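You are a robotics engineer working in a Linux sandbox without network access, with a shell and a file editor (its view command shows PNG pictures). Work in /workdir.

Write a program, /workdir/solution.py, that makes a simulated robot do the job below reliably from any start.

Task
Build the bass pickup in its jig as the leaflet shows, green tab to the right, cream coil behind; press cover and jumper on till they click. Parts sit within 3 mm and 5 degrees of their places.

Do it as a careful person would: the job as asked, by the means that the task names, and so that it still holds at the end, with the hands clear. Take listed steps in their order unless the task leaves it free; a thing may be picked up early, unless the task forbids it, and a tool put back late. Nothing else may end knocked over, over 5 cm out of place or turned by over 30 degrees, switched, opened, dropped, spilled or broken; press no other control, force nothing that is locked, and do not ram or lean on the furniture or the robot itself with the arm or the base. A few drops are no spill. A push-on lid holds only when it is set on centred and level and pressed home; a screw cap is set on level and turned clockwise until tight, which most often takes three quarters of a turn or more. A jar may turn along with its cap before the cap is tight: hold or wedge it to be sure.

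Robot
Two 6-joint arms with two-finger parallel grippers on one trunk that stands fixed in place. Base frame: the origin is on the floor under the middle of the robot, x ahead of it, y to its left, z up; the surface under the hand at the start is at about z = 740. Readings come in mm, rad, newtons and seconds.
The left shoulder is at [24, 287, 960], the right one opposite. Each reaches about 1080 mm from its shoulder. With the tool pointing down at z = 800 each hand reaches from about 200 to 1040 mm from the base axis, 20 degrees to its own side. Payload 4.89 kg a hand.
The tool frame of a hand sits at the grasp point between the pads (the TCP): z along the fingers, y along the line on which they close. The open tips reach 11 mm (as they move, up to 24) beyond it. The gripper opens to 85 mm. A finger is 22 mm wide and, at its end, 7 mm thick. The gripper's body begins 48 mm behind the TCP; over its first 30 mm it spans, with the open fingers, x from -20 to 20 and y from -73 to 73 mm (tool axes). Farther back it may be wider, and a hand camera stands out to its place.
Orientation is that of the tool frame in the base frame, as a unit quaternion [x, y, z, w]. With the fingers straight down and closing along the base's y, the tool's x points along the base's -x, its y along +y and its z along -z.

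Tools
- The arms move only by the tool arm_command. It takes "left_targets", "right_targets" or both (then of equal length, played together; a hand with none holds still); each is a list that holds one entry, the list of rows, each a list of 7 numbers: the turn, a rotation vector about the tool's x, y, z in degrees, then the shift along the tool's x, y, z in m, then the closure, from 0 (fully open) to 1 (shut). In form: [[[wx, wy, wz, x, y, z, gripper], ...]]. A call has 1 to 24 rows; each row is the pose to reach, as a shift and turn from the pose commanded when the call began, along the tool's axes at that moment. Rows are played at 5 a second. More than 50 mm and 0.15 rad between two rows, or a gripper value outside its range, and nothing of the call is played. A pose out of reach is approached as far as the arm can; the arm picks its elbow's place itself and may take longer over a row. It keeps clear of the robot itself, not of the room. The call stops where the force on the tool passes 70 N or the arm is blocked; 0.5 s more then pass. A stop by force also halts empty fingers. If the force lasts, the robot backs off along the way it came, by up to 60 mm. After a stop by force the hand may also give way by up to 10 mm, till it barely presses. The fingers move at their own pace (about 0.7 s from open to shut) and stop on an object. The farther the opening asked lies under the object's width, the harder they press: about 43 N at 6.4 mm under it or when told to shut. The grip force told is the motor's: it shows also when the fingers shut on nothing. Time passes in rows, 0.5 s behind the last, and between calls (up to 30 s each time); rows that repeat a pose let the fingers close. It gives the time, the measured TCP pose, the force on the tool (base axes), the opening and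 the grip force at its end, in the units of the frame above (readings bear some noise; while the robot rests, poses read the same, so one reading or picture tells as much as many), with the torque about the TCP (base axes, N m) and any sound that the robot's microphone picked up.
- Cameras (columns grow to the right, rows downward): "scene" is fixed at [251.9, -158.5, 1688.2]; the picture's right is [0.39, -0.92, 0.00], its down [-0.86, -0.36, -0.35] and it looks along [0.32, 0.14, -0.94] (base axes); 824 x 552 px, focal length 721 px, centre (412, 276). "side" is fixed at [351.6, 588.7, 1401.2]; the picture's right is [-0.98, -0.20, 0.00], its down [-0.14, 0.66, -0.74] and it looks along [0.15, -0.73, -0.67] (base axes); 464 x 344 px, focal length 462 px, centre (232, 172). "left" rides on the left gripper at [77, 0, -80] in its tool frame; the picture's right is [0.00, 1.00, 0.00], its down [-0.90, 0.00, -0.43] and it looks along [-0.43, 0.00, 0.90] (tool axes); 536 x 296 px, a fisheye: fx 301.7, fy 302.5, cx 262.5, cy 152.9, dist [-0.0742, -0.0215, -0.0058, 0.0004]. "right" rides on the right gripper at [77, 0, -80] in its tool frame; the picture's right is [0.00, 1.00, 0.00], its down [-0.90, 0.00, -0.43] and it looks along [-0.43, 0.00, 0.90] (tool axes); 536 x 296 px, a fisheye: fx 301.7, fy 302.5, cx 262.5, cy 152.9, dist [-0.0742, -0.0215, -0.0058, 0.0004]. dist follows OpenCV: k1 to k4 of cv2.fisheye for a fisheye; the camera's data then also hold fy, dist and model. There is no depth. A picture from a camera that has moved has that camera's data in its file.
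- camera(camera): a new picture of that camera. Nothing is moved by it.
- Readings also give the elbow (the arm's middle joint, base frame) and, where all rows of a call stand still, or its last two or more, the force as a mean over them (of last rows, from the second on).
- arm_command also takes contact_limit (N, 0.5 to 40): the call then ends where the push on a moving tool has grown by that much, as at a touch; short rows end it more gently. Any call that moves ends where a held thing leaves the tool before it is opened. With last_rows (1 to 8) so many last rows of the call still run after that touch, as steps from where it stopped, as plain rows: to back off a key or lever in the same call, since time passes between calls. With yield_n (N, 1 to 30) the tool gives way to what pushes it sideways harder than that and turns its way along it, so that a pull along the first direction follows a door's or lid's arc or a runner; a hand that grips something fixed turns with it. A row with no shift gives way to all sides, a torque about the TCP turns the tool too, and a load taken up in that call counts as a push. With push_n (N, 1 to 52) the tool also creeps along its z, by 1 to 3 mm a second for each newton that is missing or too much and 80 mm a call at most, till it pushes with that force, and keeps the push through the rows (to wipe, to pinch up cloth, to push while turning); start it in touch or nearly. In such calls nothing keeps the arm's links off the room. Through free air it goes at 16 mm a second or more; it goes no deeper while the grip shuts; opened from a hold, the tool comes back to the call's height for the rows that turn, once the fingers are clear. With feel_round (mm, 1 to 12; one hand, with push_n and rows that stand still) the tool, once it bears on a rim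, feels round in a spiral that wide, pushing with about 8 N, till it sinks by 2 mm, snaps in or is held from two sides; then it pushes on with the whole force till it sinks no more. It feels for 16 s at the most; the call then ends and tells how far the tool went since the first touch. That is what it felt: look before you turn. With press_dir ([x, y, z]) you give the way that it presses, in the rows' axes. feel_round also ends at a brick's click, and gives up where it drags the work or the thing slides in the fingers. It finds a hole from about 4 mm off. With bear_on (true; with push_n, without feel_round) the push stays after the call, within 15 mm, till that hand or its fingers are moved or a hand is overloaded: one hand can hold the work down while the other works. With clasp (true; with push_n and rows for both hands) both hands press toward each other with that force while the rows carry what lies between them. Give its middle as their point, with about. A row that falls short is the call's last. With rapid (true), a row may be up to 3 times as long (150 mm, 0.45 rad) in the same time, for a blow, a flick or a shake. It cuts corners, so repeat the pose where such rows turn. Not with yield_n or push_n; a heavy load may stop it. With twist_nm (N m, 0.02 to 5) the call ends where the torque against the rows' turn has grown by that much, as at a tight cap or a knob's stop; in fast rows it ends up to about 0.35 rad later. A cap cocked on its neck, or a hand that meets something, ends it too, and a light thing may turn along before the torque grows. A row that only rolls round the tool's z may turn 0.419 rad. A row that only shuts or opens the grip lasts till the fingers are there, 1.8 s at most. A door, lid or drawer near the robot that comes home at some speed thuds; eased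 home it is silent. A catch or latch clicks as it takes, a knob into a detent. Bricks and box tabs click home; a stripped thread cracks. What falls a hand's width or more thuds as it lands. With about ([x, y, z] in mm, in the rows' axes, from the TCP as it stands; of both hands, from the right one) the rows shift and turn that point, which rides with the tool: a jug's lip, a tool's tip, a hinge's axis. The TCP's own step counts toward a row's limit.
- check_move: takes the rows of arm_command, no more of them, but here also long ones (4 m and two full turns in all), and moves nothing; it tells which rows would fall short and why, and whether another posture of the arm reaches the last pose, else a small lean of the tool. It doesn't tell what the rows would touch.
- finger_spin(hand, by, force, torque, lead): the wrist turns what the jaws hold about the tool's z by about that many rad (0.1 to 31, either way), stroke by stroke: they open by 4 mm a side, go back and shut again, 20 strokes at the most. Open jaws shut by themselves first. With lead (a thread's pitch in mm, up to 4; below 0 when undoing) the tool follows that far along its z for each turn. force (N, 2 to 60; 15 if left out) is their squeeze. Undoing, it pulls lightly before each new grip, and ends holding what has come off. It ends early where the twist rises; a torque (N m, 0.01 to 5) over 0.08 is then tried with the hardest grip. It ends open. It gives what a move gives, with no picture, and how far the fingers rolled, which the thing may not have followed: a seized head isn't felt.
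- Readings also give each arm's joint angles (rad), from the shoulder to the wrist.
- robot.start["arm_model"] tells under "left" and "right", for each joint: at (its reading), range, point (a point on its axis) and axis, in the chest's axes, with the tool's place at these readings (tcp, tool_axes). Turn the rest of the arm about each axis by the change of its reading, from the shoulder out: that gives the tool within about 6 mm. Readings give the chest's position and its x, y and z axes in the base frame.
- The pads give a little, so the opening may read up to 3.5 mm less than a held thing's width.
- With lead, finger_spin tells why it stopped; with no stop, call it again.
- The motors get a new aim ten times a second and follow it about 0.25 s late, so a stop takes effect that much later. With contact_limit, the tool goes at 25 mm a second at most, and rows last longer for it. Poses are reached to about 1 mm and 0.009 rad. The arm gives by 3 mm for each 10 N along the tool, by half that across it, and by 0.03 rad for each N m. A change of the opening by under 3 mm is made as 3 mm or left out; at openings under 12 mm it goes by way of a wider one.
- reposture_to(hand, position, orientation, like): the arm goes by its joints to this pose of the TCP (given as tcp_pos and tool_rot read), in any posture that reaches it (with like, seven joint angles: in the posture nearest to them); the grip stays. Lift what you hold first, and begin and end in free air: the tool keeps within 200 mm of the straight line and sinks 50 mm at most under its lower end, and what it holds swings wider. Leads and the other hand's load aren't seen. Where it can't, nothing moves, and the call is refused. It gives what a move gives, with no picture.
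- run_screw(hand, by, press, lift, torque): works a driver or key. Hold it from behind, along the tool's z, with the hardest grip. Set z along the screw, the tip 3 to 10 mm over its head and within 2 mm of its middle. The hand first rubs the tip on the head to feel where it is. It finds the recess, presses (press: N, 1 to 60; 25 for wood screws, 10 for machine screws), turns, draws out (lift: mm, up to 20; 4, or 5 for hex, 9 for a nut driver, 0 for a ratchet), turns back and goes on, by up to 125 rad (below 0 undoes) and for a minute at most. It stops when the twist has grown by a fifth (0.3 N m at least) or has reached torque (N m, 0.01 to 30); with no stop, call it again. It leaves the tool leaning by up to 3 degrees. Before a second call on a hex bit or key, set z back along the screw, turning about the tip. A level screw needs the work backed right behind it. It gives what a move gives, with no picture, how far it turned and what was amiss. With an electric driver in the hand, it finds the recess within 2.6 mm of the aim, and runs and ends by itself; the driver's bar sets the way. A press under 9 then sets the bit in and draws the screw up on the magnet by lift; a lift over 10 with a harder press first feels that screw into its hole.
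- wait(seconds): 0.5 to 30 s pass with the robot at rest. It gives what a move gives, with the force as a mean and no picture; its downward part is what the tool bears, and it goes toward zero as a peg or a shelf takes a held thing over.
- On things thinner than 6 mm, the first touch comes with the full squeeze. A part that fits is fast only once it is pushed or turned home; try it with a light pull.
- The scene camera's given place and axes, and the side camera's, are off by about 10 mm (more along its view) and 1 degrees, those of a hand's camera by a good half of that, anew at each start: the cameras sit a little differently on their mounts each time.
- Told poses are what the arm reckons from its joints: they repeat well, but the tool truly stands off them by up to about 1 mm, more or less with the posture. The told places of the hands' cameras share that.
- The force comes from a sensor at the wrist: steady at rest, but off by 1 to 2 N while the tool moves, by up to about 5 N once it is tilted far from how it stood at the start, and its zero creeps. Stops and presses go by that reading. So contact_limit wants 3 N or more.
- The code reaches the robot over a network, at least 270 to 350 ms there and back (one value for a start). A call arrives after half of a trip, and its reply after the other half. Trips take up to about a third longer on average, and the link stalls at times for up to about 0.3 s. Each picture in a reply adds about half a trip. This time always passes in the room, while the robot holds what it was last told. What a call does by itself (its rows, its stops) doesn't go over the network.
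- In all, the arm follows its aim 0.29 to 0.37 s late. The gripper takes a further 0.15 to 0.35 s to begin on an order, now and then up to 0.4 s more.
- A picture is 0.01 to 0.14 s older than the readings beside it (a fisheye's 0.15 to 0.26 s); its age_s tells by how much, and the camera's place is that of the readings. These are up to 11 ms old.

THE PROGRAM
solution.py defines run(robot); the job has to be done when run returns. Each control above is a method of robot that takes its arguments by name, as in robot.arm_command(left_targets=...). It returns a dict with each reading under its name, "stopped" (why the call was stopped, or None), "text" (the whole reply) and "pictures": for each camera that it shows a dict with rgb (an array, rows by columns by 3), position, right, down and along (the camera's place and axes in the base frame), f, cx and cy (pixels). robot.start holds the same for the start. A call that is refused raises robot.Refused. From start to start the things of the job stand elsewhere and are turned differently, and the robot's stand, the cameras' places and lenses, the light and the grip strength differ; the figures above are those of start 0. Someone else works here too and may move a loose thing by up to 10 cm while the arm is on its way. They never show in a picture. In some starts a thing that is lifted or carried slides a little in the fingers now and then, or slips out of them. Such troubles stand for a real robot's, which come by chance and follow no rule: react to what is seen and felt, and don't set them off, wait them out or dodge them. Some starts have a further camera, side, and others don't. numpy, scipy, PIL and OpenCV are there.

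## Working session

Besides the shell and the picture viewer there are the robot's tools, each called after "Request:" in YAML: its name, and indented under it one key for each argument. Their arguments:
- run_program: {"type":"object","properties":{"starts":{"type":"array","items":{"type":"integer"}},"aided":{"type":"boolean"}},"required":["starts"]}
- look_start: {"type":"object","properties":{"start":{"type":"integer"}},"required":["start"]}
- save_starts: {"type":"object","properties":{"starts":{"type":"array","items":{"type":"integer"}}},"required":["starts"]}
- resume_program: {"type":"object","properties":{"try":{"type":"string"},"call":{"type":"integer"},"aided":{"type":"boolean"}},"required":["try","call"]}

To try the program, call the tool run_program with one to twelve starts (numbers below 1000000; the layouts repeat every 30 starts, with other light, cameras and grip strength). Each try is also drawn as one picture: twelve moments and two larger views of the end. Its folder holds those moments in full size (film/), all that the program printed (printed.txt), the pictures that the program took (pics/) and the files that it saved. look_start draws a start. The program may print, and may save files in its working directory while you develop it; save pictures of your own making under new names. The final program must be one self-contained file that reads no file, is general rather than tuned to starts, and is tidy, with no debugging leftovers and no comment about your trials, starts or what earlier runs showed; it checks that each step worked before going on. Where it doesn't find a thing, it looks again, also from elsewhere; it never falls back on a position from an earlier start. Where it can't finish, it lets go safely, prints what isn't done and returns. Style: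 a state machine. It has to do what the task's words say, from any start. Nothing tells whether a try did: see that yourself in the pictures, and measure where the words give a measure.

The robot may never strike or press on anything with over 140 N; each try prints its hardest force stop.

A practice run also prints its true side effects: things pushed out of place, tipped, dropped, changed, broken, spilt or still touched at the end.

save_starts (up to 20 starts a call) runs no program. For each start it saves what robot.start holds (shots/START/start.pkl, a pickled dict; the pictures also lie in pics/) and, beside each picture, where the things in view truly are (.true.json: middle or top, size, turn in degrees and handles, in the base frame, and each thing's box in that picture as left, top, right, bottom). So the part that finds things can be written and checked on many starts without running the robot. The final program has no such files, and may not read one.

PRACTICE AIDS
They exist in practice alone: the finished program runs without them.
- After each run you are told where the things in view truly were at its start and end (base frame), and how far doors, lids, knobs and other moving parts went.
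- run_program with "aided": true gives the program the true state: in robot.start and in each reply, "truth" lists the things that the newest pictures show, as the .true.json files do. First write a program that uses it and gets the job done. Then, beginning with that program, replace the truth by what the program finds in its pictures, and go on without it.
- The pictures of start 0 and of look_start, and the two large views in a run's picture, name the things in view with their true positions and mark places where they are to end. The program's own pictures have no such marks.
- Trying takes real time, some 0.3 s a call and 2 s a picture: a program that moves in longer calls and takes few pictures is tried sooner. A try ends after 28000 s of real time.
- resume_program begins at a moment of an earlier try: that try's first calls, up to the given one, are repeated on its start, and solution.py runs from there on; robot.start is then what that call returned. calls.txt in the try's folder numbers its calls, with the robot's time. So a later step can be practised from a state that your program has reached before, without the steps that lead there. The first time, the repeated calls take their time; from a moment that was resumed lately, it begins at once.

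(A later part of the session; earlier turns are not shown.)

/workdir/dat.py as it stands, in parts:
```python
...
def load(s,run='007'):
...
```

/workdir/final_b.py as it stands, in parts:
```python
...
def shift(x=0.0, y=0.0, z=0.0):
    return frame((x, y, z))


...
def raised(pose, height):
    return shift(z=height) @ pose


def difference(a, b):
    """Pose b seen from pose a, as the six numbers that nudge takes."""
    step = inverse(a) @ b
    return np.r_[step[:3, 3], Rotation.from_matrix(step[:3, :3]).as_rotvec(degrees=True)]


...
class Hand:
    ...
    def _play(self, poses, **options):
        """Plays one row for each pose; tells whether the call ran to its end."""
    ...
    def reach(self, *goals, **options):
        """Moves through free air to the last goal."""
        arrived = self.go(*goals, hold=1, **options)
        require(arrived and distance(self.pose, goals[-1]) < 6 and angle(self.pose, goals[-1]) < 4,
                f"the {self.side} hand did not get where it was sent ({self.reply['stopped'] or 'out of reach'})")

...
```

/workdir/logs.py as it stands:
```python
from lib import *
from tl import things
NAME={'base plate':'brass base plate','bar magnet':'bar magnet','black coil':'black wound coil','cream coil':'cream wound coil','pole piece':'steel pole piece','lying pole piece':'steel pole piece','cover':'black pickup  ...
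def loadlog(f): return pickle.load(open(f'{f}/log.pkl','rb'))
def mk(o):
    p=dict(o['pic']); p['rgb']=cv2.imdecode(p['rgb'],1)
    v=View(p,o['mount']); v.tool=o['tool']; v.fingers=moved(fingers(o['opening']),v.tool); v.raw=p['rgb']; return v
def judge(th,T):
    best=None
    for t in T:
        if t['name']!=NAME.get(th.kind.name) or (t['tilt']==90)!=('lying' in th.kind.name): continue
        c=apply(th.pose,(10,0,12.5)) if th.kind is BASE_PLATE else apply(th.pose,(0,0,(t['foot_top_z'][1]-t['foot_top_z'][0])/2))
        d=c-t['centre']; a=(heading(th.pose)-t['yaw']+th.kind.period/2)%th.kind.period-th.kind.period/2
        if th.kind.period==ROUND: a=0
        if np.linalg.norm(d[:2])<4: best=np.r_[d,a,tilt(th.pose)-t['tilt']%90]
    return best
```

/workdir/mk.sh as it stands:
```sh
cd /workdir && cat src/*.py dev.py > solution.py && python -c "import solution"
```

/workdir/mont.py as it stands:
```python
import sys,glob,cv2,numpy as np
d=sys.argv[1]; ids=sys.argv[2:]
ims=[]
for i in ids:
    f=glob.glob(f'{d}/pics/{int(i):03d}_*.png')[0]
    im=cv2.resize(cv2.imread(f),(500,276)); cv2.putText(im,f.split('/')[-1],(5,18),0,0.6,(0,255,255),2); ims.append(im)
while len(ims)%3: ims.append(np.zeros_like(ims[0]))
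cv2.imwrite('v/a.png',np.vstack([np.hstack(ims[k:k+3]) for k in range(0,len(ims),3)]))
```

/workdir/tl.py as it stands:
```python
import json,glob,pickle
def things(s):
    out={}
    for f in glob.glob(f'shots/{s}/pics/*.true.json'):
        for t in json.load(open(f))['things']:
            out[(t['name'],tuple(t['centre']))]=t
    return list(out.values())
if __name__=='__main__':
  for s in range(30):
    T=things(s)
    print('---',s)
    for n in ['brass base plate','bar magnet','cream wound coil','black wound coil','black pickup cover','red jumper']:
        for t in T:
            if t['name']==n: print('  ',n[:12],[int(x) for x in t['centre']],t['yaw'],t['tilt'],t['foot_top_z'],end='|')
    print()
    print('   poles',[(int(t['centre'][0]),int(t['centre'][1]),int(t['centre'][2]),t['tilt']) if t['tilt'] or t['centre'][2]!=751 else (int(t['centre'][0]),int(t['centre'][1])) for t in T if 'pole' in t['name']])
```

View /workdir/v/a.png

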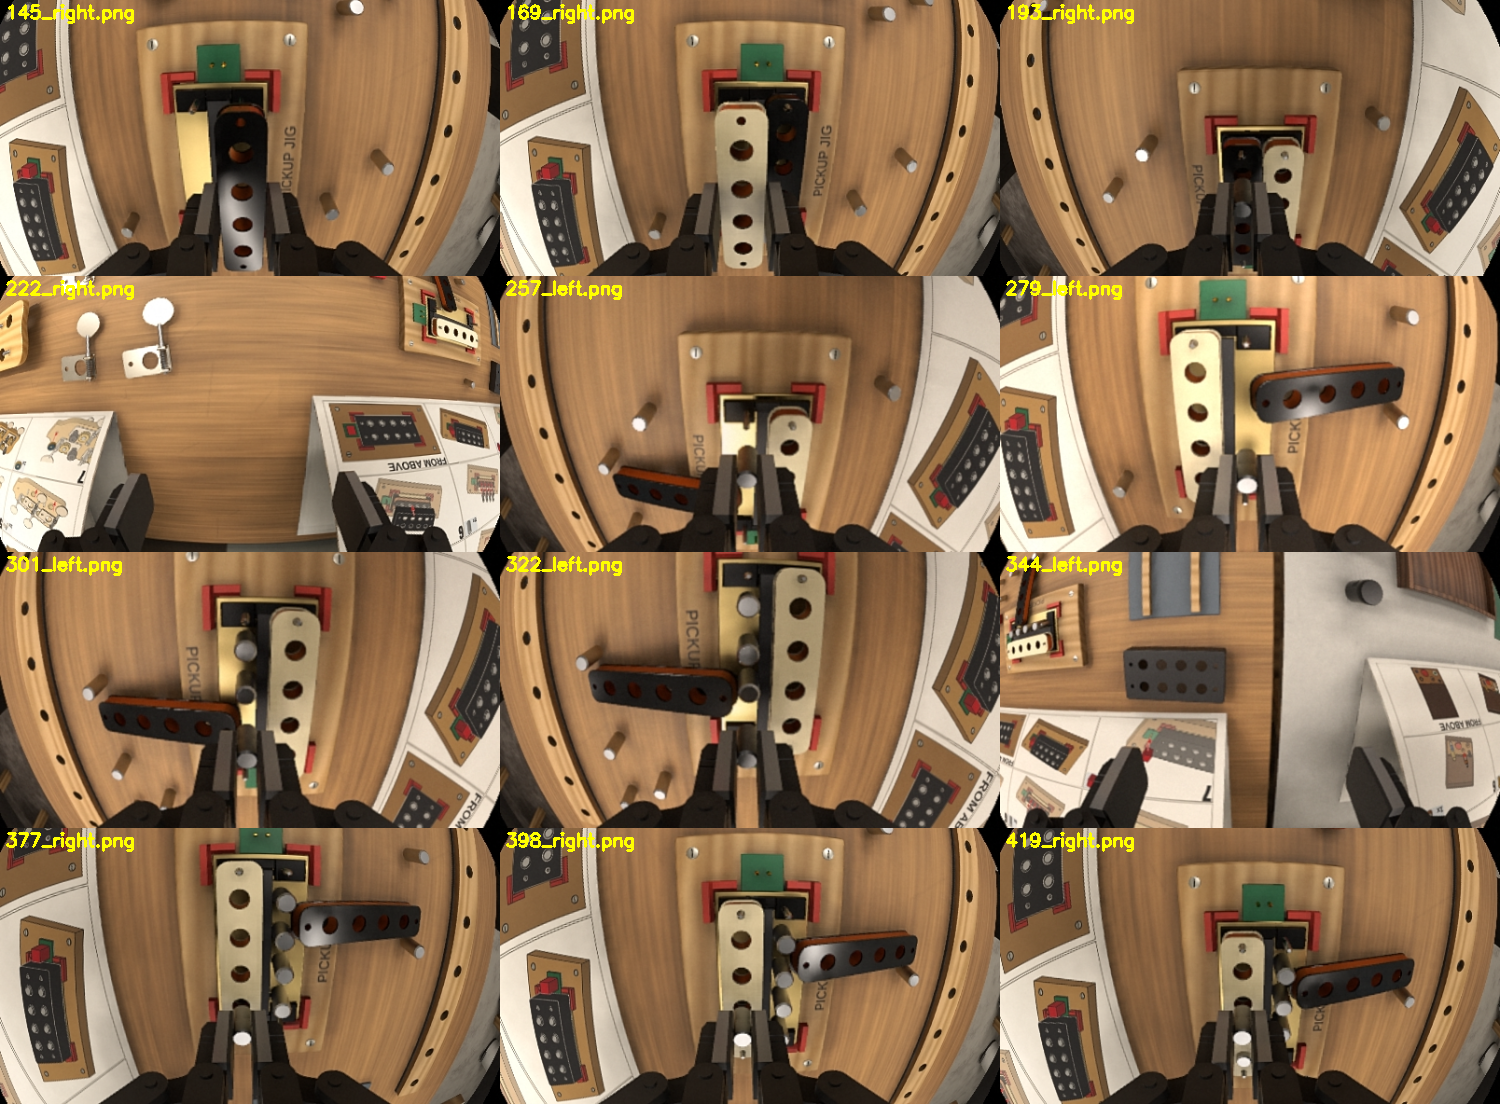

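```bash
cd /workdir && sed -n 165,212p runs/042_start1028/calls.txt | tr '\n' ';'; echo; cat runs/042_start1028/pics/193_right.json; echo; sed -n 80,140p dev.py; cat stop.py; cat rs.py; python mont.py runs/042_start1028 182 184 190 193 220 222
```

```text
165 394.0 s arm_command;166 411.2 s arm_command;167 414.1 s arm_command;168 415.5 s arm_command;169 416.9 s arm_command;170 419.3 s arm_command;171 420.7 s arm_command;172 423.2 s arm_command;173 424.6 s arm_command;174 427.0 s arm_command;175 428.4 s arm_command;176 431.2 s arm_command;177 433.6 s arm_command;178 434.9 s arm_command;179 440.8 s arm_command;180 442.4 s arm_command;181 445.8 s arm_command;182 447.9 s arm_command;183 449.3 s arm_command;184 453.9 s arm_command;185 454.3 s camera;186 457.5 s arm_command;187 457.8 s camera;188 460.3 s arm_command;189 460.6 s camera;190 463.0 s arm_command;191 463.4 s camera;192 465.9 s arm_command;193 466.3 s camera;194 468.7 s arm_command;195 469.0 s camera;196 473.2 s arm_command;197 477.8 s arm_command;198 478.1 s camera;199 481.4 s arm_command;200 481.8 s camera;201 484.2 s arm_command;202 484.5 s camera;203 486.7 s arm_command;204 487.1 s camera;205 489.5 s arm_command;206 489.8 s camera;207 492.3 s arm_command;208 492.6 s camera;209 503.6 s arm_command;210 504.0 s camera;211 505.8 s arm_command;212 506.1 s camera;
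{"position": [574.6, 164.3, 895.0], "right": [1.0, 0.0001, -0.0034], "down": [0.0016, -0.902, 0.4318], "along": [-0.003, -0.4318, -0.9019], "f": 301.7, "cx": 262.5, "cy": 152.9, "fy": 302.5, "dist": [-0.0742, -0.0215, -0.0058, 0.0004], "model": "fisheye", "age_s": 0.192}
    j.hand=None if d['hand'] is None else j.hands[d['hand']]; j.built,j.steps=j.steps[:d['built']],j.steps[d['built']:]
    j.bench_height=d['bench']; j.fixtures=[th(t) for t in d['fixtures']]; j.loose=[th(t) for t in d['loose']]
    j.part=None if d['part'] is None else j.loose[d['part']]; j.grip=d['grip'] and Grip(*d['grip']); j.hold=d['hold']; j.home=d['home']; j.surveys=d['surveys']
    r.n=d['calls']
    return j
_Job=Job
STATE_NAMES='start calibrate survey choose approach grasp move_aside drag topple lay_down examine tip line_up insert press take_back inspect finish recover give_up'.split()
def _wrap(name):
    f=getattr(_Job,name)
    def g(self):
        r=self.hands[0].robot
        print('--',name,self.part and self.part.kind.name,self.hand and self.hand.side,'call',r.n,'t',int(r.last.get('clock',0)))
        STATES.append(dict(snap(self),state=name,calls=r.n))
        return f(self)
    setattr(_Job,name,g)
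for _n in STATE_NAMES:
    if hasattr(_Job,_n): _wrap(_n)
def Job(robot):
    if RESUME:
        d=pickle.loads(base64.b64decode(RESUME)); j=restore(robot,d); j.start=getattr(j,d['state'])
    else: j=_Job(Counting(robot))
    JOB.append(j); return j
_run=run
def run(robot):
    import builtins,io,traceback
    out=io.StringIO(); pr=builtins.print
    def p(*a): pr(*[f'{x:.2f}' if isinstance(x,(float,np.floating)) else x for x in a],file=out)
    globals()['print']=p
    try: _run(robot)
    except Exception: out.write(traceback.format_exc())
    finally:
        pickle.dump(LOG,open('log.pkl','wb')); pickle.dump(STATES,open('states.pkl','wb')); open('dev.txt','w').write(out.getvalue())
        pr('\n'.join([l[:110] for l in out.getvalue().split('\n') if l.startswith(('Setback','Detour','The ','Not ','Trace')) or 'Error' in l][-8:]))
_ch=_Job.choose
def choose(self):
    return None if len(self.built)>@N@ else _ch(self)
_Job.choose=choose
import sys,pickle,base64,os
os.system('sh mk.sh')
S=pickle.load(open(sys.argv[1]+'/states.pkl','rb'))
d=[x for x in S if x['calls']==int(sys.argv[2]) and (len(sys.argv)<4 or x['state']==sys.argv[3])][0]
s=open('solution.py').read().replace('#RESUME#','RESUME=%r'%base64.b64encode(pickle.dumps(d)))
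open('solution.py','w').write(s); print(d['state'],d['calls'])
```

View /workdir/v/a.png

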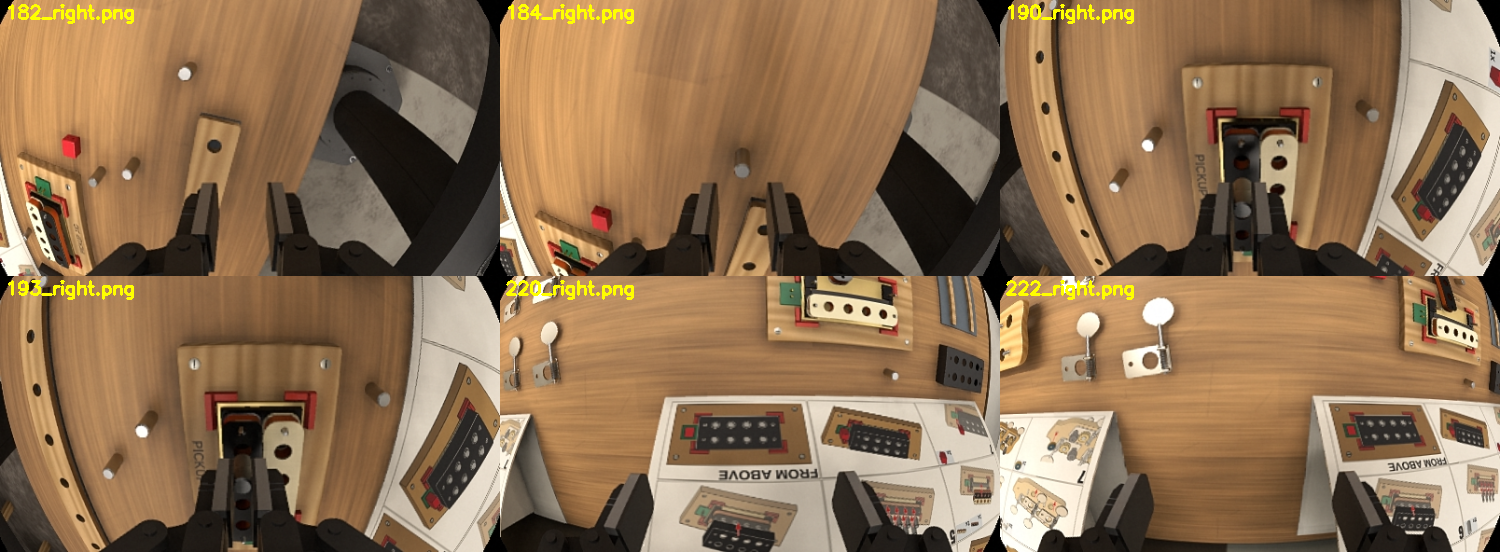

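```bash
cd /workdir && cat mk.sh; sh mk.sh && sed 's/@N@/4/' stop.py >> solution.py && tail -5 solution.py
```

```text
cd /workdir && cat src/*.py dev.py > solution.py && python -c "import solution"
        pr('\n'.join([l[:110] for l in out.getvalue().split('\n') if l.startswith(('Setback','Detour','The ','Not ','Trace')) or 'Error' in l][-8:]))
_ch=_Job.choose
def choose(self):
    return None if len(self.built)>4 else _ch(self)
_Job.choose=choose
```

Request:
run_program:
  starts: [1028]
  aided: true

```text
start 1028: the program ran to its end; ended at 359 s after 167 calls; force stops 0; side effects: none; picture: runs/043_start1028/film.png
truly, at the start (base frame, mm): brass base plate middle [478.0, 143.0, 759.0], turned -179.0 degrees; bar magnet middle [504.0, 249.0, 753.0], turned -85.0 degrees; cream wound coil middle [635.0, -81.0, 746.0], turned 120.0 degrees; black wound coil middle [535.0, -124.0, 746.0], turned -79.0 degrees; steel pole piece middle [659.0, 114.0, 751.0], turned 89.0 degrees; steel pole piece middle [482.0, -52.0, 751.0], turned -171.0 degrees; steel pole piece middle [481.0, 62.0, 751.0], turned 113.0 degrees; steel pole piece middle [431.0, 296.0, 751.0], turned -106.0 degrees; steel pole piece middle [446.0, 202.0, 751.0], turned 103.0 degrees; steel pole piece middle [515.0, 95.0, 751.0], turned 42.0 degrees; steel pole piece middle [515.0, -34.0, 751.0], turned -131.0 degrees; steel pole piece middle [450.0, -136.0, 751.0], turned 64.0 degrees; black pickup cover middle [643.0, 246.0, 750.0], turned -93.0 degrees; red jumper middle [545.0, -53.0, 746.0], turned 92.0 degrees; black paste jar middle [561.0, 423.0, 761.0], turned -90.0 degrees; blue wax stick middle [507.0, 417.0, 771.0], turned -90.0 degrees
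truly, at the end (base frame, mm): brass base plate middle [585.0, 50.0, 766.0], turned -90.0 degrees; bar magnet middle [585.0, 60.0, 759.0], turned -89.0 degrees; cream wound coil middle [596.0, 59.0, 768.0], turned 90.0 degrees; black wound coil middle [575.0, 59.0, 768.0], turned -90.0 degrees; steel pole piece middle [659.0, 114.0, 751.0], turned 89.0 degrees; steel pole piece middle [482.0, -52.0, 751.0], turned -171.0 degrees; steel pole piece middle [481.0, 62.0, 751.0], turned 113.0 degrees; steel pole piece middle [431.0, 296.0, 751.0], turned -106.0 degrees; steel pole piece middle [446.0, 202.0, 751.0], turned 103.0 degrees; steel pole piece middle [515.0, 95.0, 751.0], turned 42.0 degrees; steel pole piece middle [515.0, -34.0, 751.0], turned -131.0 degrees; steel pole piece middle [574.0, 88.0, 768.0], turned 65.0 degrees; black pickup cover middle [643.0, 246.0, 750.0], turned -93.0 degrees; red jumper middle [545.0, -53.0, 746.0], turned 92.0 degrees; pickup leaflet middle [782.0, 85.0, 873.0], turned -90.0 degrees; white polish bottle middle [449.0, 423.0, 788.0], turned -90.0 degrees
```

```bash
cd /workdir; sed -n 140,184p runs/042_start1028/calls.txt | sed 's/ s arm_command//' | tr '\n' ';'; echo; tail -42 runs/043_start1028/dev.txt | cut -c1-170
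cat > solution.py <<'E'
def run(robot):
    s = robot.start
    print([l for l in s['text'].split('\n') if l.startswith(('right_tcp', 'right_tool', 'right_ft', 'right_grip', 'right_mom', 'heard', 'stopped', 'clock')) or ':' not in l[:25]])
    print(s.get('stopped'))
E
```

```text
140 329.5 s camera;141 331.1;142 332.5;143 334.7;144 336.9;145 338.3;146 340.7;147 342.1;148 346.0;149 347.4;150 351.0;151 351.4 s camera;152 353.2;153 353.6 s camera;154 355.9;155 358.7;156 361.1;157 367.0;158 369.2;159 369.6 s camera;160 371.2;161 371.5 s camera;162 373.2;163 374.6;164 376.4;165 394.0;166 411.2;167 414.1;168 415.5;169 416.9;170 419.3;171 420.7;172 423.2;173 424.6;174 427.0;175 428.4;176 431.2;177 433.6;178 434.9;179 440.8;180 442.4;181 445.8;182 447.9;183 449.3;184 453.9;
_hold [ 0.62 -0.25  0.19  0.01 -0.26 -0.08] 0.71
   look 37
_hold [-0.08  0.09  0.1   0.01 -0.07  0.01] 0.73
stack [-0.22 -0.26  0.05  0.   -0.    0.52] 0.82
-- insert black coil right call 117 t 0
down 0.79 [-0.28 -0.63 -0.79  0.14 -0.17 -0.19] [-1.5 -1.1  4.4] None
-- press black coil right call 123 t 277
touch  0.08 [0.3 0.  0.7] False
-- choose black coil right call 127 t 285
-- approach cream coil right call 127 t 285
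   look 38
   look 39
refine cream coil [ 0.71  0.22  0.09 -0.   -0.   -0.06] 0.89
-- grasp cream coil right call 131 t 0
grip 21.10
-- line_up cream coil right call 134 t 298
   look 40
_hold [ 0.22  0.04  0.38  0.08  0.02 -0.01] 0.85
   look 41
_hold [-0.23  0.01  0.27  0.06  0.16  0.  ] 0.88
stack [ 0.09  0.14 -0.01 -0.    0.    0.21] 0.81
-- insert cream coil right call 138 t 0
down 0.04 [ 0.04  0.   -7.04 -0.22  0.41  0.08] [0.3 0.1 0. ] None
-- press cream coil right call 143 t 312
touch  0.08 [ 0.2 -0.5  1.2] False
-- choose cream coil right call 147 t 321
-- approach pole piece right call 147 t 321
   look 42
   look 43
refine pole piece [ 0.82 -0.03  0.18  0.    0.    0.  ] 0.83
-- grasp pole piece right call 151 t 0
grip 9.60
-- line_up pole piece right call 154 t 335
   look 44
_hold [ 1.05 -0.11  0.01  0.02  0.   -0.  ] 0.99
   look 45
_hold [-0.02  0.01 -0.   -0.   -0.    0.  ] 0.96
stack [ 0.31  0.48  0.03 -0.   -0.    0.28] 0.82
-- insert pole piece right call 158 t 0
down -0.02 [-0.46 -0.1  -5.48  0.14 -0.   -0.1 ] [0.1 0.2 0.5] None
-- press pole piece right call 163 t 350
touch  -0.12 [ 0.1 -0.4  1.6] False
```

Request:
resume_program:
  try: "042_start1028"
  call: 164
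  aided: true

```text
start 1028: the program ran to its end; ended at 377 s after 0 calls; force stops 0; side effects: bp pole7 is still touched; picture: runs/044_start1028/film.png
truly, at the start (base frame, mm): brass base plate middle [478.0, 143.0, 759.0], turned -179.0 degrees; bar magnet middle [504.0, 249.0, 753.0], turned -85.0 degrees; cream wound coil middle [635.0, -81.0, 746.0], turned 120.0 degrees; black wound coil middle [535.0, -124.0, 746.0], turned -79.0 degrees; steel pole piece middle [659.0, 114.0, 751.0], turned 89.0 degrees; steel pole piece middle [482.0, -52.0, 751.0], turned -171.0 degrees; steel pole piece middle [481.0, 62.0, 751.0], turned 113.0 degrees; steel pole piece middle [431.0, 296.0, 751.0], turned -106.0 degrees; steel pole piece middle [446.0, 202.0, 751.0], turned 103.0 degrees; steel pole piece middle [515.0, 95.0, 751.0], turned 42.0 degrees; steel pole piece middle [515.0, -34.0, 751.0], turned -131.0 degrees; steel pole piece middle [450.0, -136.0, 751.0], turned 64.0 degrees; black pickup cover middle [643.0, 246.0, 750.0], turned -93.0 degrees; red jumper middle [545.0, -53.0, 746.0], turned 92.0 degrees; black paste jar middle [561.0, 423.0, 761.0], turned -90.0 degrees; blue wax stick middle [507.0, 417.0, 771.0], turned -90.0 degrees
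truly, at the end (base frame, mm): brass base plate middle [585.0, 50.0, 766.0], turned -90.0 degrees; bar magnet middle [586.0, 61.0, 759.0], turned -90.0 degrees; cream wound coil middle [596.0, 60.0, 768.0], turned 90.0 degrees; black wound coil middle [574.0, 61.0, 768.0], turned -91.0 degrees; steel pole piece middle [659.0, 114.0, 751.0], turned 89.0 degrees; steel pole piece middle [482.0, -52.0, 751.0], turned -171.0 degrees; steel pole piece middle [481.0, 62.0, 751.0], turned 113.0 degrees; steel pole piece middle [431.0, 296.0, 751.0], turned -106.0 degrees; steel pole piece middle [446.0, 202.0, 751.0], turned 103.0 degrees; steel pole piece middle [515.0, 95.0, 751.0], turned 42.0 degrees; steel pole piece middle [515.0, -34.0, 751.0], turned -131.0 degrees; steel pole piece middle [574.0, 87.0, 785.0], turned -131.0 degrees; black pickup cover middle [643.0, 246.0, 750.0], turned -93.0 degrees; red jumper middle [545.0, -53.0, 746.0], turned 92.0 degrees; pickup leaflet middle [782.0, 85.0, 873.0], turned -90.0 degrees; white polish bottle middle [449.0, 423.0, 788.0], turned -90.0 degrees
['clock: 376.4', 'right_tcp_pos: [574.1, 87.8, 810.5]', 'right_tool_rot: [0.71, 0.704, -0.002, -0.001]', 'right_ft_force: [0.0, 0.0, 1.0]', 'right_moment: [0.01, -0.01, -0.02]', 'right_gripper_width: 9.6', 'right_grip_force: 34.8', "right joints allow a turn about the tool's z of: [0.873, -5.236]", "stopped in row 5 (right hand): the force on the tool changed by as much as was asked; the commanded pose now lies on the row's line, as far along as the tool got"]
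stopped in row 5 (right hand): the force on the tool changed by as much as was asked; the commanded pose now lies on the row's line, as far along as the tool got
```

Request:
resume_program:
  try: "042_start1028"
  call: 165
  aided: true

```text
start 1028: the program ran to its end; ended at 394 s after 0 calls; force stops 0; side effects: bp pole7 is still touched; picture: runs/045_start1028/film.png
truly, at the start (base frame, mm): brass base plate middle [478.0, 143.0, 759.0], turned -179.0 degrees; bar magnet middle [504.0, 249.0, 753.0], turned -85.0 degrees; cream wound coil middle [635.0, -81.0, 746.0], turned 120.0 degrees; black wound coil middle [535.0, -124.0, 746.0], turned -79.0 degrees; steel pole piece middle [659.0, 114.0, 751.0], turned 89.0 degrees; steel pole piece middle [482.0, -52.0, 751.0], turned -171.0 degrees; steel pole piece middle [481.0, 62.0, 751.0], turned 113.0 degrees; steel pole piece middle [431.0, 296.0, 751.0], turned -106.0 degrees; steel pole piece middle [446.0, 202.0, 751.0], turned 103.0 degrees; steel pole piece middle [515.0, 95.0, 751.0], turned 42.0 degrees; steel pole piece middle [515.0, -34.0, 751.0], turned -131.0 degrees; steel pole piece middle [450.0, -136.0, 751.0], turned 64.0 degrees; black pickup cover middle [643.0, 246.0, 750.0], turned -93.0 degrees; red jumper middle [545.0, -53.0, 746.0], turned 92.0 degrees; black paste jar middle [561.0, 423.0, 761.0], turned -90.0 degrees; blue wax stick middle [507.0, 417.0, 771.0], turned -90.0 degrees
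truly, at the end (base frame, mm): brass base plate middle [585.0, 50.0, 766.0], turned -90.0 degrees; cream wound coil middle [596.0, 59.0, 768.0], turned 90.0 degrees; black wound coil middle [575.0, 59.0, 768.0], turned -90.0 degrees; steel pole piece middle [659.0, 114.0, 751.0], turned 89.0 degrees; steel pole piece middle [482.0, -52.0, 751.0], turned -171.0 degrees; steel pole piece middle [481.0, 62.0, 751.0], turned 113.0 degrees; steel pole piece middle [431.0, 296.0, 751.0], turned -106.0 degrees; steel pole piece middle [446.0, 202.0, 751.0], turned 103.0 degrees; steel pole piece middle [515.0, 95.0, 751.0], turned 42.0 degrees; steel pole piece middle [515.0, -34.0, 751.0], turned -131.0 degrees; steel pole piece middle [575.0, 86.0, 785.0], turned -122.0 degrees; black pickup cover middle [643.0, 246.0, 750.0], turned -93.0 degrees; red jumper middle [545.0, -53.0, 746.0], turned 92.0 degrees; pickup leaflet middle [782.0, 85.0, 873.0], turned -90.0 degrees; white polish bottle middle [449.0, 423.0, 788.0], turned -90.0 degrees; brass slide middle [387.0, 417.0, 769.0], turned -90.0 degrees
['clock: 394.0', 'right_tcp_pos: [574.7, 87.8, 809.0]', 'right_tool_rot: [0.711, 0.703, 0.004, 0.0]', 'right_ft_force: [2.7, 3.5, 7.4]', 'right_moment: [0.08, -0.03, -0.01]', 'right_gripper_width: 9.1', 'right_grip_force: 34.8', "right joints allow a turn about the tool's z of: [0.873, -5.236]", 'the right tool went since the first touch: [0.5, -0.2, -1.5]']
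None
```

Request:
resume_program:
  try: "042_start1028"
  call: 166
  aided: true

```text
start 1028: the program ran to its end; ended at 411 s after 0 calls; force stops 0; side effects: bp pole7 is still touched; picture: runs/046_start1028/film.png
truly, at the start (base frame, mm): brass base plate middle [478.0, 143.0, 759.0], turned -179.0 degrees; bar magnet middle [504.0, 249.0, 753.0], turned -85.0 degrees; cream wound coil middle [635.0, -81.0, 746.0], turned 120.0 degrees; black wound coil middle [535.0, -124.0, 746.0], turned -79.0 degrees; steel pole piece middle [659.0, 114.0, 751.0], turned 89.0 degrees; steel pole piece middle [482.0, -52.0, 751.0], turned -171.0 degrees; steel pole piece middle [481.0, 62.0, 751.0], turned 113.0 degrees; steel pole piece middle [431.0, 296.0, 751.0], turned -106.0 degrees; steel pole piece middle [446.0, 202.0, 751.0], turned 103.0 degrees; steel pole piece middle [515.0, 95.0, 751.0], turned 42.0 degrees; steel pole piece middle [515.0, -34.0, 751.0], turned -131.0 degrees; steel pole piece middle [450.0, -136.0, 751.0], turned 64.0 degrees; black pickup cover middle [643.0, 246.0, 750.0], turned -93.0 degrees; red jumper middle [545.0, -53.0, 746.0], turned 92.0 degrees; black paste jar middle [561.0, 423.0, 761.0], turned -90.0 degrees; blue wax stick middle [507.0, 417.0, 771.0], turned -90.0 degrees
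truly, at the end (base frame, mm): brass base plate middle [585.0, 50.0, 766.0], turned -90.0 degrees; cream wound coil middle [595.0, 60.0, 768.0], turned 90.0 degrees; black wound coil middle [573.0, 60.0, 768.0], turned -90.0 degrees; steel pole piece middle [659.0, 114.0, 751.0], turned 89.0 degrees; steel pole piece middle [482.0, -52.0, 751.0], turned -171.0 degrees; steel pole piece middle [481.0, 62.0, 751.0], turned 113.0 degrees; steel pole piece middle [431.0, 296.0, 751.0], turned -106.0 degrees; steel pole piece middle [446.0, 202.0, 751.0], turned 103.0 degrees; steel pole piece middle [515.0, 95.0, 751.0], turned 42.0 degrees; steel pole piece middle [515.0, -34.0, 751.0], turned -131.0 degrees; steel pole piece middle [573.0, 91.0, 782.0], turned -122.0 degrees; black pickup cover middle [643.0, 246.0, 750.0], turned -93.0 degrees; red jumper middle [545.0, -53.0, 746.0], turned 92.0 degrees; pickup leaflet middle [782.0, 85.0, 873.0], turned -90.0 degrees; white polish bottle middle [449.0, 423.0, 788.0], turned -90.0 degrees; brass slide middle [387.0, 417.0, 769.0], turned -90.0 degrees
['clock: 411.2', 'right_tcp_pos: [572.6, 93.0, 804.6]', 'right_tool_rot: [0.712, 0.702, -0.004, 0.001]', 'right_ft_force: [3.1, -3.7, 9.3]', 'right_moment: [-0.12, -0.02, 0.03]', 'right_gripper_width: 9.1', 'right_grip_force: 34.8', "right joints allow a turn about the tool's z of: [0.873, -5.236]", 'the right tool went since the first touch: [-2.0, 5.2, -4.4]']
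None
```

```bash
cd /workdir && cp final_b.py solution.py && cat > t50.py <<'E'
import glob,re,sys,collections
n=collections.Counter(); rows=[]
for f in sorted(glob.glob('runs/*/dev.txt')):
    if int(f.split('/')[1][:3])<int(sys.argv[1]): continue
    t=open(f).read()
    for m in re.finditer(r'-- insert ([a-z ]+?) (left|right) call (\d+).*?\n(.*?)\n(?:-- |Setback)',t,re.S):
        kind=m[1]; body=m[4].split('\n'); felt=[l for l in body if l.startswith('felt')]
        n[kind]+=1
        if felt and kind!='jumper':
            n[kind+' felt']+=1
            rows.append((f.split('/')[1],kind,m[3],[re.sub(r' +',' ',l)[:34] for l in body if l.startswith(('down','felt'))]))
print(n)
for r in rows: print(*r)
E
python t50.py 20; ls runs | sed 's/_.*//' | uniq -c | tr '\n' ' '
```

```text
Counter({'pole piece': 305, 'base plate': 48, 'bar magnet': 47, 'black coil': 46, 'cream coil': 45, 'jumper': 39, 'cover': 37, 'pole piece felt': 20, 'bar magnet felt': 18, 'cover felt': 5, 'cream coil felt': 4, 'black coil felt': 2})
023_start61 bar magnet 110 ['down 3.63 [-0.14 -0.11 -3.63 -0.05', 'felt -0.47 [ 0.37 -0.11 0.47 0.44 ']
023_start62 bar magnet 107 ['down 2.23 [ 0.31 0.02 -2.23 -0.03 ', 'felt -0.47 [ 0.3 0.82 0.47 1.1 -1.']
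023_start64 cream coil 213 ['down 9.07 [ -0.2 -0.24 -16.07 0.01', 'felt -0.13 [-1.34 -1.73 -6.87 -0.5']
024_start46 bar magnet 134 ['down 5.35 [-0.5 0.24 -5.35 -0.04 -', 'felt -0.05 [ 0.88 -0.86 0.06 -0.28']
028_start64 bar magnet 162 ['down 3.55 [ 0.43 -0.15 -3.55 -0.22', 'felt -0.25 [ 0.31 -1.24 0.25 0.58 ']
029_start63 bar magnet 94 ['down 1.66 [ 0.38 -0.22 -1.66 0.33 ', 'felt -0.54 [-1.22 -0.64 0.53 0.19 ']
029_start63 pole piece 181 ['down 11.60 [ 0.92 0.44 -17.1 0.16 ', 'felt -0.90 [-0.48 -1.26 -4.6 0.08 ']
029_start63 pole piece 223 ['down 10.25 [ 0.07 -0. -15.75 0.07 ', 'felt -1.05 [ 2.58 2.49 -4.46 0.8 -']
029_start70 bar magnet 93 ['down 2.58 [ 0.42 0.62 -2.58 -0.15 ', 'felt -0.52 [-0.47 1.62 0.52 0.49 -']
029_start70 pole piece 195 ['down 10.07 [ 0.45 -0.37 -15.56 -0.', 'felt -1.13 [ 1.15 1.43 -4.37 0.24 ']
029_start71 bar magnet 97 ['down 3.50 [ 0.22 0.24 -3.5 0.2 0.7', 'felt -1.00 [-0.1 -1.16 1. -0.69 -1']
029_start71 pole piece 159 ['down 11.21 [ 0.14 -0.73 -16.71 -0.', 'felt -0.99 [ 0.92 1.76 -4.5 0.06 0']
029_start76 pole piece 174 ['down 11.29 [ 0.29 -0.49 -16.79 -0.', 'felt 4.59 [ -1.1 -1.59 -10.09 -0.4', 'felt -0.21 [ 0.3 -1.39 -5.29 -0.06']
029_start77 bar magnet 95 ['down 1.58 [ 0.1 -0.16 -1.58 0.01 0', 'felt -0.52 [ 1.38 1.34 0.53 0.42 -']
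029_start77 pole piece 278 ['down 10.01 [ -0.37 0.12 -15.51 0.1', 'felt -0.59 [ 0.24 -2.47 -4.91 -1.1']
029_start80 bar magnet 96 ['down 3.15 [-0.14 -0.08 -3.15 0.01 ', 'felt -0.85 [ 0.64 -0.27 0.86 0.34 ']
029_start80 pole piece 313 ['down 11.01 [ 0.68 0.07 -16.51 0.01', 'felt 5.41 [ -1.22 1.07 -10.91 -0.2', 'felt -0.99 [-0.12 -0.03 -4.51 0.01']
029_start84 cream coil 134 ['down 10.11 [ 0.1 -0.22 -17.1 0.06 ', 'felt -0.39 [-0.2 0.9 -6.61 0.39 -0']
029_start84 pole piece 196 ['down 10.26 [ -0.03 -0.33 -15.76 0.', 'felt -0.24 [-0.14 -3.13 -5.26 -1.1']
029_start86 bar magnet 96 ['down 4.38 [-0.11 -0.25 -4.38 -0.1 ', 'felt -0.62 [-0.22 -1.25 0.62 0.22 ']
029_start87 bar magnet 93 ['down 3.72 [ 0.05 0.37 -3.72 -0.09 ', 'felt -0.58 [-0.67 0.98 0.58 -0.17 ']
029_start87 cream coil 135 ['down 9.98 [ -0.25 -0.49 -16.98 -0.', 'felt -0.22 [-0.47 1.22 -6.79 -0.63']
033_start162 pole piece 198 ['down 10.16 [ -0.06 0.1 -15.66 0.24', 'felt -0.74 [-1.26 0.19 -4.76 0.16 ']
033_start162 cover 322 ['down 4.07 [ 0.16 -0.19 -4.07 -0.04', 'felt 0.27 [ 0.05 0.12 -0.27 0.28 0']
033_start164 pole piece 297 ['down 10.18 [ -0.18 -0.13 -15.68 0.', 'felt -0.42 [ 0.53 -0.73 -5.08 0.25']
033_start164 cover 320 ['down 4.33 [-0.3 0.02 -4.33 0.09 0.', 'felt 0.83 [ 1.18 0.71 -0.83 0.26 -']
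033_start165 cream coil 165 ['down 9.67 [ 0.6 0.23 -16.67 -0.24 ', 'felt 0.07 [ 0.97 0.02 -7.07 0.49 -']
033_start165 pole piece 269 ['down 12.50 [ -0.09 0.3 -18. -0.08 ', 'felt -0.90 [ 2.21 -0.27 -4.6 -0.32']
033_start165 pole piece 332 ['down 10.85 [ -0.17 0.15 -16.35 -0.', 'felt -4.65 [ 0.13 -1.55 -0.85 -0.1']
033_start91 bar magnet 95 ['down 2.10 [ 0.13 0.49 -2.1 -0.14 0', 'felt -0.70 [-0.17 0.79 0.7 0.51 -2']
033_start92 bar magnet 93 ['down 1.60 [ 0.08 0.17 -1.6 0. 0.73', 'felt -0.20 [ 0.28 0.67 0.2 0.17 -3']
033_start94 pole piece 414 ['down 11.18 [ -0.36 -0.53 -16.68 0.', 'felt 10.38 [ 0.04 -0.53 -15.88 0.2', 'felt -1.02 [-4.16 -1.82 -4.48 0.05']
033_start94 cover 437 ['down 5.00 [ 0.35 0.1 -5. 0.03 -0.3', 'felt 1.00 [-1.5 -0.79 -1.02 -0.04 ']
033_start95 black coil 115 ['down 12.50 [ -0.27 -0.24 -12.5 0.2', 'felt 0.40 [ 0.94 0.35 -0.39 0.08 -']
033_start95 pole piece 192 ['down 11.52 [ 0.32 0.07 -17.02 -0.1', 'felt -1.28 [-1.88 -0.43 -4.22 0.15']
033_start96 black coil 115 ['down 2.11 [-0.03 0.15 -2.11 0.22 0', 'felt 1.71 [ 1.57 0.76 -1.72 0.54 -', 'felt 1.81 [ 0.07 2.45 -1.81 1.6 -0']
033_start98 bar magnet 95 ['down 3.04 [-0.69 0.07 -3.04 0.25 0', 'felt -0.26 [ 0.9 0.58 0.26 0.42 -2']
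033_start99 pole piece 215 ['down 10.58 [ 0.36 0.37 -16.08 -0.0', 'felt -0.22 [ 2.06 1.57 -5.28 0.16 ']
033_start99 pole piece 236 ['down 10.81 [ 0.42 -0.1 -16.31 0.37', 'felt 9.31 [ 0.12 0.21 -14.82 0.04 ', 'felt 3.61 [-2.27 1.63 -9.12 0.93 -']
040_start165 pole piece 296 ['down 10.07 [ 0.02 -0.32 -15.57 0.1', 'felt -4.13 [ 1.72 0.67 -1.37 0.4 -']
040_start165 cover 318 ['down 4.77 [-0.45 0.06 -4.77 0. 0.6', 'felt 1.97 [ 0.37 1.17 -1.97 0.09 -']
040_start172 pole piece 355 ['down 11.20 [ 0.26 -0.53 -16.7 0.16', 'felt -0.90 [-1.74 -0.53 -4.6 -0.16']
040_start174 pole piece 156 ['down 11.37 [ 0.31 0.05 -16.87 0.19', 'felt -1.73 [-0.39 -0.14 -3.77 -0.1']
040_start176 bar magnet 96 ['down 4.08 [ 0.41 -0.16 -4.07 0.23 ', 'felt -1.02 [ 0.5 0.34 1.03 0.4 -1.']
040_start178 bar magnet 96 ['down 4.79 [ 0.45 0.18 -4.79 -0.01 ', 'felt -0.01 [-0.26 -0.82 0.01 -0.25']
040_start178 cover 320 ['down 3.45 [-0.41 0.06 -3.45 0.29 0', 'felt 1.25 [-0.22 -0.85 -1.25 -0.77']
040_start179 bar magnet 95 ['down 2.33 [-0.11 0.45 -2.33 0.05 0', 'felt -1.17 [-0.33 1.15 1.17 0.62 -']
040_start179 pole piece 158 ['down 10.68 [ 0.19 -0.22 -16.18 -0.', 'felt 8.98 [ -0.01 0.18 -14.48 0.3 ', 'felt 4.18 [-4.61 1.48 -9.68 0.22 -']
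043_start1028 bar magnet 94 ['down 3.61 [-0.07 -0.24 -3.61 0.24 ', 'felt 0.41 [ 0.11 -0.34 -0.41 -0.08']
      1 003       1 004       1 005       1 006       6 007       1 008       1 009       8 010       1 011       1 012       2 013       1 014       4 015      12 016       1 017      12 018      12 019       4 023       2 024       1 025       4 026       1 027       1 028      12 029       1 030       1 031       1 032      12 033       1 034      12 035       1 036       1 037       1 038       1 039      12 040      12 041      12 042       1 043       1 044       1 045       1 046 
```

```bash
cd /workdir && cat t24.py; echo ------; cat t25.py; echo -----; python - <<'E'
import pickle
L=pickle.load(open('runs/043_start1028/log.pkl','rb'))
print(L[45]['tags'],L[45]['truth'][:2] if L[45]['truth'] else None)
print([l['tags'] for l in L if l['truth']][:3], sum(1 for l in L if l['truth']), len(L))
E
```

```text
from logs import *
# usage: run look-indices... ; shows raw pictures enlarged
L=loadlog('runs/'+sys.argv[1]); ims=[]
for k in sys.argv[2:]:
    o=L[int(k)]; v=mk(o); ims.append(cv2.resize((255*(v.raw/255)**0.8).astype(np.uint8),None,fx=1.35,fy=1.35,interpolation=cv2.INTER_CUBIC))
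save(ims,2,'v/a.png')
------
from logs import *
# run, look idx...: draws hold model + assembly
L=loadlog('runs/'+sys.argv[1]); ims=[]; K={k.name:k for k in list(globals().values()) if isinstance(k,Kind)}
for k in sys.argv[2:]:
    o=L[int(k)]; v=mk(o); m=K[o['kind']].model; pose=v.tool@o['hold']
    steps=leaflet_steps()[:o['built']]; A=[s for st in steps for s in moved(st.kind.model,st.seat)] or JIG
    im=draw(v,m,pose,sc=4,crop=False); im=draw(v,A,o['jig'],sc=4,others=moved(m,pose,HIDDEN),crop=False,im=im)
    c=(v.project(pose[:3,3])*4).astype(int); x0=int(np.clip(c[0]-360,0,im.shape[1]-720)); y0=int(np.clip(c[1]-260,0,im.shape[0]-640))
    ims.append(im[y0:y0+640,x0:x0+720])
    nm=NAME[o['kind']] if o['kind'] in NAME else 'red jumper'
    print(k,P(v.tool),P(pose),[(t['centre'],t['yaw'],t['tilt']) for t in o['truth'] or [] if t['name']==nm and np.linalg.norm(np.subtract(t['centre'],pose[:3,3]))<40])
save(ims,2,'v/a.png')
-----
['line_up', 'g', 'run'] [{'name': 'brass base plate', 'centre': [585.0, 50.0, 766.0], 'size': [120.0, 50.0, 25.0], 'yaw': -90.0, 'tilt': 0, 'foot_top_z': [754.0, 779.0]}, {'name': 'bar magnet', 'centre': [585.0, 60.0, 759.0], 'size': [84.0, 12.0, 5.0], 'yaw': -89.0, 'tilt': 0, 'foot_top_z': [757.0, 762.0]}]
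[['calibrate', 'g', 'run'], ['calibrate', 'g', 'run'], ['calibrate', 'g', 'run']] 46 46
```

```bash
cd /workdir && cat logs.py | head -40; python rs.py runs/043_start1028 158 insert && cat >> solution.py <<'E'
def insert(self):
    hand, step = self.hand, self.steps[0]
    H=lambda: hand.pose[2,3]-self.home[2,3]
    hand.reach(raised(self.home, step.entry + 4))
    for ax in (0,1):
        for d in (0,0.6,1.0,1.4,1.8,2.2,0,-0.6,-1.0,-1.4,-1.8,-2.2):
            home=self.home@shift(*((d,0) if ax==0 else (0,d)))
            hand.reach(raised(home, step.entry + 2))
            b=difference(self.home,hand.pose)[:2]
            ok=_play(hand,[raised(home,step.entry+2-k*1.5) for k in range(1,6)],contact_limit=5)
            print('PECK',ax,d,b,difference(self.home,hand.pose)[:2],H(),hand.force,ok)
            hand.reach(raised(hand.aim, step.entry + 2-H()),pace=4)
_Job.insert=insert
E
```

```text
from lib import *
from tl import things
NAME={'base plate':'brass base plate','bar magnet':'bar magnet','black coil':'black wound coil','cream coil':'cream wound coil','pole piece':'steel pole piece','lying pole piece':'steel pole piece','cover':'black pickup cover','jumper':'red jumper','lying jumper':'red jumper'}
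def loadlog(f): return pickle.load(open(f'{f}/log.pkl','rb'))
def mk(o):
    p=dict(o['pic']); p['rgb']=cv2.imdecode(p['rgb'],1)
    v=View(p,o['mount']); v.tool=o['tool']; v.fingers=moved(fingers(o['opening']),v.tool); v.raw=p['rgb']; return v
def judge(th,T):
    best=None
    for t in T:
        if t['name']!=NAME.get(th.kind.name) or (t['tilt']==90)!=('lying' in th.kind.name): continue
        c=apply(th.pose,(10,0,12.5)) if th.kind is BASE_PLATE else apply(th.pose,(0,0,(t['foot_top_z'][1]-t['foot_top_z'][0])/2))
        d=c-t['centre']; a=(heading(th.pose)-t['yaw']+th.kind.period/2)%th.kind.period-th.kind.period/2
        if th.kind.period==ROUND: a=0
        if np.linalg.norm(d[:2])<4: best=np.r_[d,a,tilt(th.pose)-t['tilt']%90]
    return best
insert 158
```

Request:
resume_program:
  try: "043_start1028"
  call: 158
  aided: true

```text
start 1028: the program ran to its end; ended at 456 s after 73 calls; force stops 0; side effects: bp pole7 is still touched; picture: runs/047_start1028/film.png
truly, at the start (base frame, mm): brass base plate middle [478.0, 143.0, 759.0], turned -179.0 degrees; bar magnet middle [504.0, 249.0, 753.0], turned -85.0 degrees; cream wound coil middle [635.0, -81.0, 746.0], turned 120.0 degrees; black wound coil middle [535.0, -124.0, 746.0], turned -79.0 degrees; steel pole piece middle [659.0, 114.0, 751.0], turned 89.0 degrees; steel pole piece middle [482.0, -52.0, 751.0], turned -171.0 degrees; steel pole piece middle [481.0, 62.0, 751.0], turned 113.0 degrees; steel pole piece middle [431.0, 296.0, 751.0], turned -106.0 degrees; steel pole piece middle [446.0, 202.0, 751.0], turned 103.0 degrees; steel pole piece middle [515.0, 95.0, 751.0], turned 42.0 degrees; steel pole piece middle [515.0, -34.0, 751.0], turned -131.0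 degrees; steel pole piece middle [450.0, -136.0, 751.0], turned 64.0 degrees; black pickup cover middle [643.0, 246.0, 750.0], turned -93.0 degrees; red jumper middle [545.0, -53.0, 746.0], turned 92.0 degrees; black paste jar middle [561.0, 423.0, 761.0], turned -90.0 degrees; blue wax stick middle [507.0, 417.0, 771.0], turned -90.0 degrees
truly, at the end (base frame, mm): brass base plate middle [585.0, 50.0, 766.0], turned -90.0 degrees; bar magnet middle [585.0, 60.0, 759.0], turned -89.0 degrees; cream wound coil middle [596.0, 59.0, 768.0], turned 90.0 degrees; black wound coil middle [575.0, 60.0, 768.0], turned -90.0 degrees; steel pole piece middle [659.0, 114.0, 751.0], turned 89.0 degrees; steel pole piece middle [482.0, -52.0, 751.0], turned -171.0 degrees; steel pole piece middle [481.0, 62.0, 751.0], turned 113.0 degrees; steel pole piece middle [431.0, 296.0, 751.0], turned -106.0 degrees; steel pole piece middle [446.0, 202.0, 751.0], turned 103.0 degrees; steel pole piece middle [515.0, 95.0, 751.0], turned 42.0 degrees; steel pole piece middle [515.0, -34.0, 751.0], turned -131.0 degrees; steel pole piece middle [577.0, 87.0, 787.0], turned 52.0 degrees; black pickup cover middle [643.0, 246.0, 750.0], turned -93.0 degrees; red jumper middle [545.0, -53.0, 746.0], turned 92.0 degrees; pickup leaflet middle [782.0, 85.0, 873.0], turned -90.0 degrees; white polish bottle middle [449.0, 423.0, 788.0], turned -90.0 degrees
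```

```bash
cd /workdir && cat runs/047*/dev.txt
```

```text
PECK 0 0 [ 0.24 -0.1 ] [ 0.44 -0.2 ] 16.88 [ 0.7 -0.1  0.2] False
PECK 0 0.60 [ 0.34 -0.4 ] [ 0.34 -0.2 ] 16.98 [ 0.1 -0.5  1. ] False
PECK 0 1.00 [0.53 0.5 ] [1.63 0.41] 16.88 [-0.3 -0.1  1.2] False
PECK 0 1.40 [1.54 0.21] [ 1.14 -0.69] 16.78 [ 0.3 -0.5  0.2] False
PECK 0 1.80 [1.43 0.61] [1.73 0.31] 16.68 [ 0.2 -0.2  0.8] False
PECK 0 2.20 [2.64 0.01] [ 2.34 -0.09] 16.78 [ 0.6 -0.2  0.8] False
PECK 0 0 [-0.76 -0.1 ] [-0.06 -0.5 ] 11.38 [0.3 0.6 0.3] True
PECK 0 -0.60 [-0.17  0.7 ] [-1.26 -0.  ] 11.48 [ 0.2 -0.1  0. ] True
PECK 0 -1.00 [-1.17  0.49] [-0.56 -0.2 ] 11.08 [ 0.1 -0.2  0.2] True
PECK 0 -1.40 [-1.36  0.09] [-1.46 -0.31] 11.68 [0.1 0.1 0.1] True
PECK 0 -1.80 [-1.46 -0.31] [-1.56  0.09] 11.68 [ 0.2 -0.4  0.3] True
PECK 0 -2.20 [-2.47  0.69] [-2.56 -0.81] 16.78 [ 0.5 -0.4  1. ] False
PECK 1 0 [0.93 0.51] [-0.37  0.3 ] 16.78 [0.5 0.1 0.7] False
PECK 1 0.60 [-0.36  0.2 ] [0.73 1.4 ] 16.88 [ 0.2 -0.2  1.3] False
PECK 1 1.00 [0.83 1.2 ] [-0.37  1.6 ] 16.78 [0.7 0.1 1.1] False
PECK 1 1.40 [0.63 1.3 ] [0.53 1.2 ] 16.78 [ 0.6 -0.3  1.1] False
PECK 1 1.80 [-0.57  1.5 ] [-0.28  2.2 ] 16.88 [0.5 0.1 0.9] False
PECK 1 2.20 [-0.08  2.2 ] [-0.07  2.1 ] 16.98 [ 0.7 -0.1  0.3] False
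PECK 1 0 [0.24 0.  ] [ 0.14 -0.2 ] 16.88 [ 0.3 -0.1  0.5] False
PECK 1 -0.60 [ 0.34 -0.2 ] [-0.16 -0.8 ] 16.78 [0.1 0.  0.7] False
PECK 1 -1.00 [-0.16 -0.8 ] [-0.36 -0.9 ] 16.68 [-0.2 -0.3  0.8] False
PECK 1 -1.40 [ 0.44 -1.2 ] [ 0.54 -1.5 ] 16.78 [ 0.2 -0.3  0.6] False
PECK 1 -1.80 [-0.55 -1.9 ] [-0.35 -2.  ] 16.68 [ 0.8 -0.5  0.7] False
PECK 1 -2.20 [ 0.25 -2.3 ] [ 0.25 -2.3 ] 16.98 [ 0.2 -0.2  0.5] False
```

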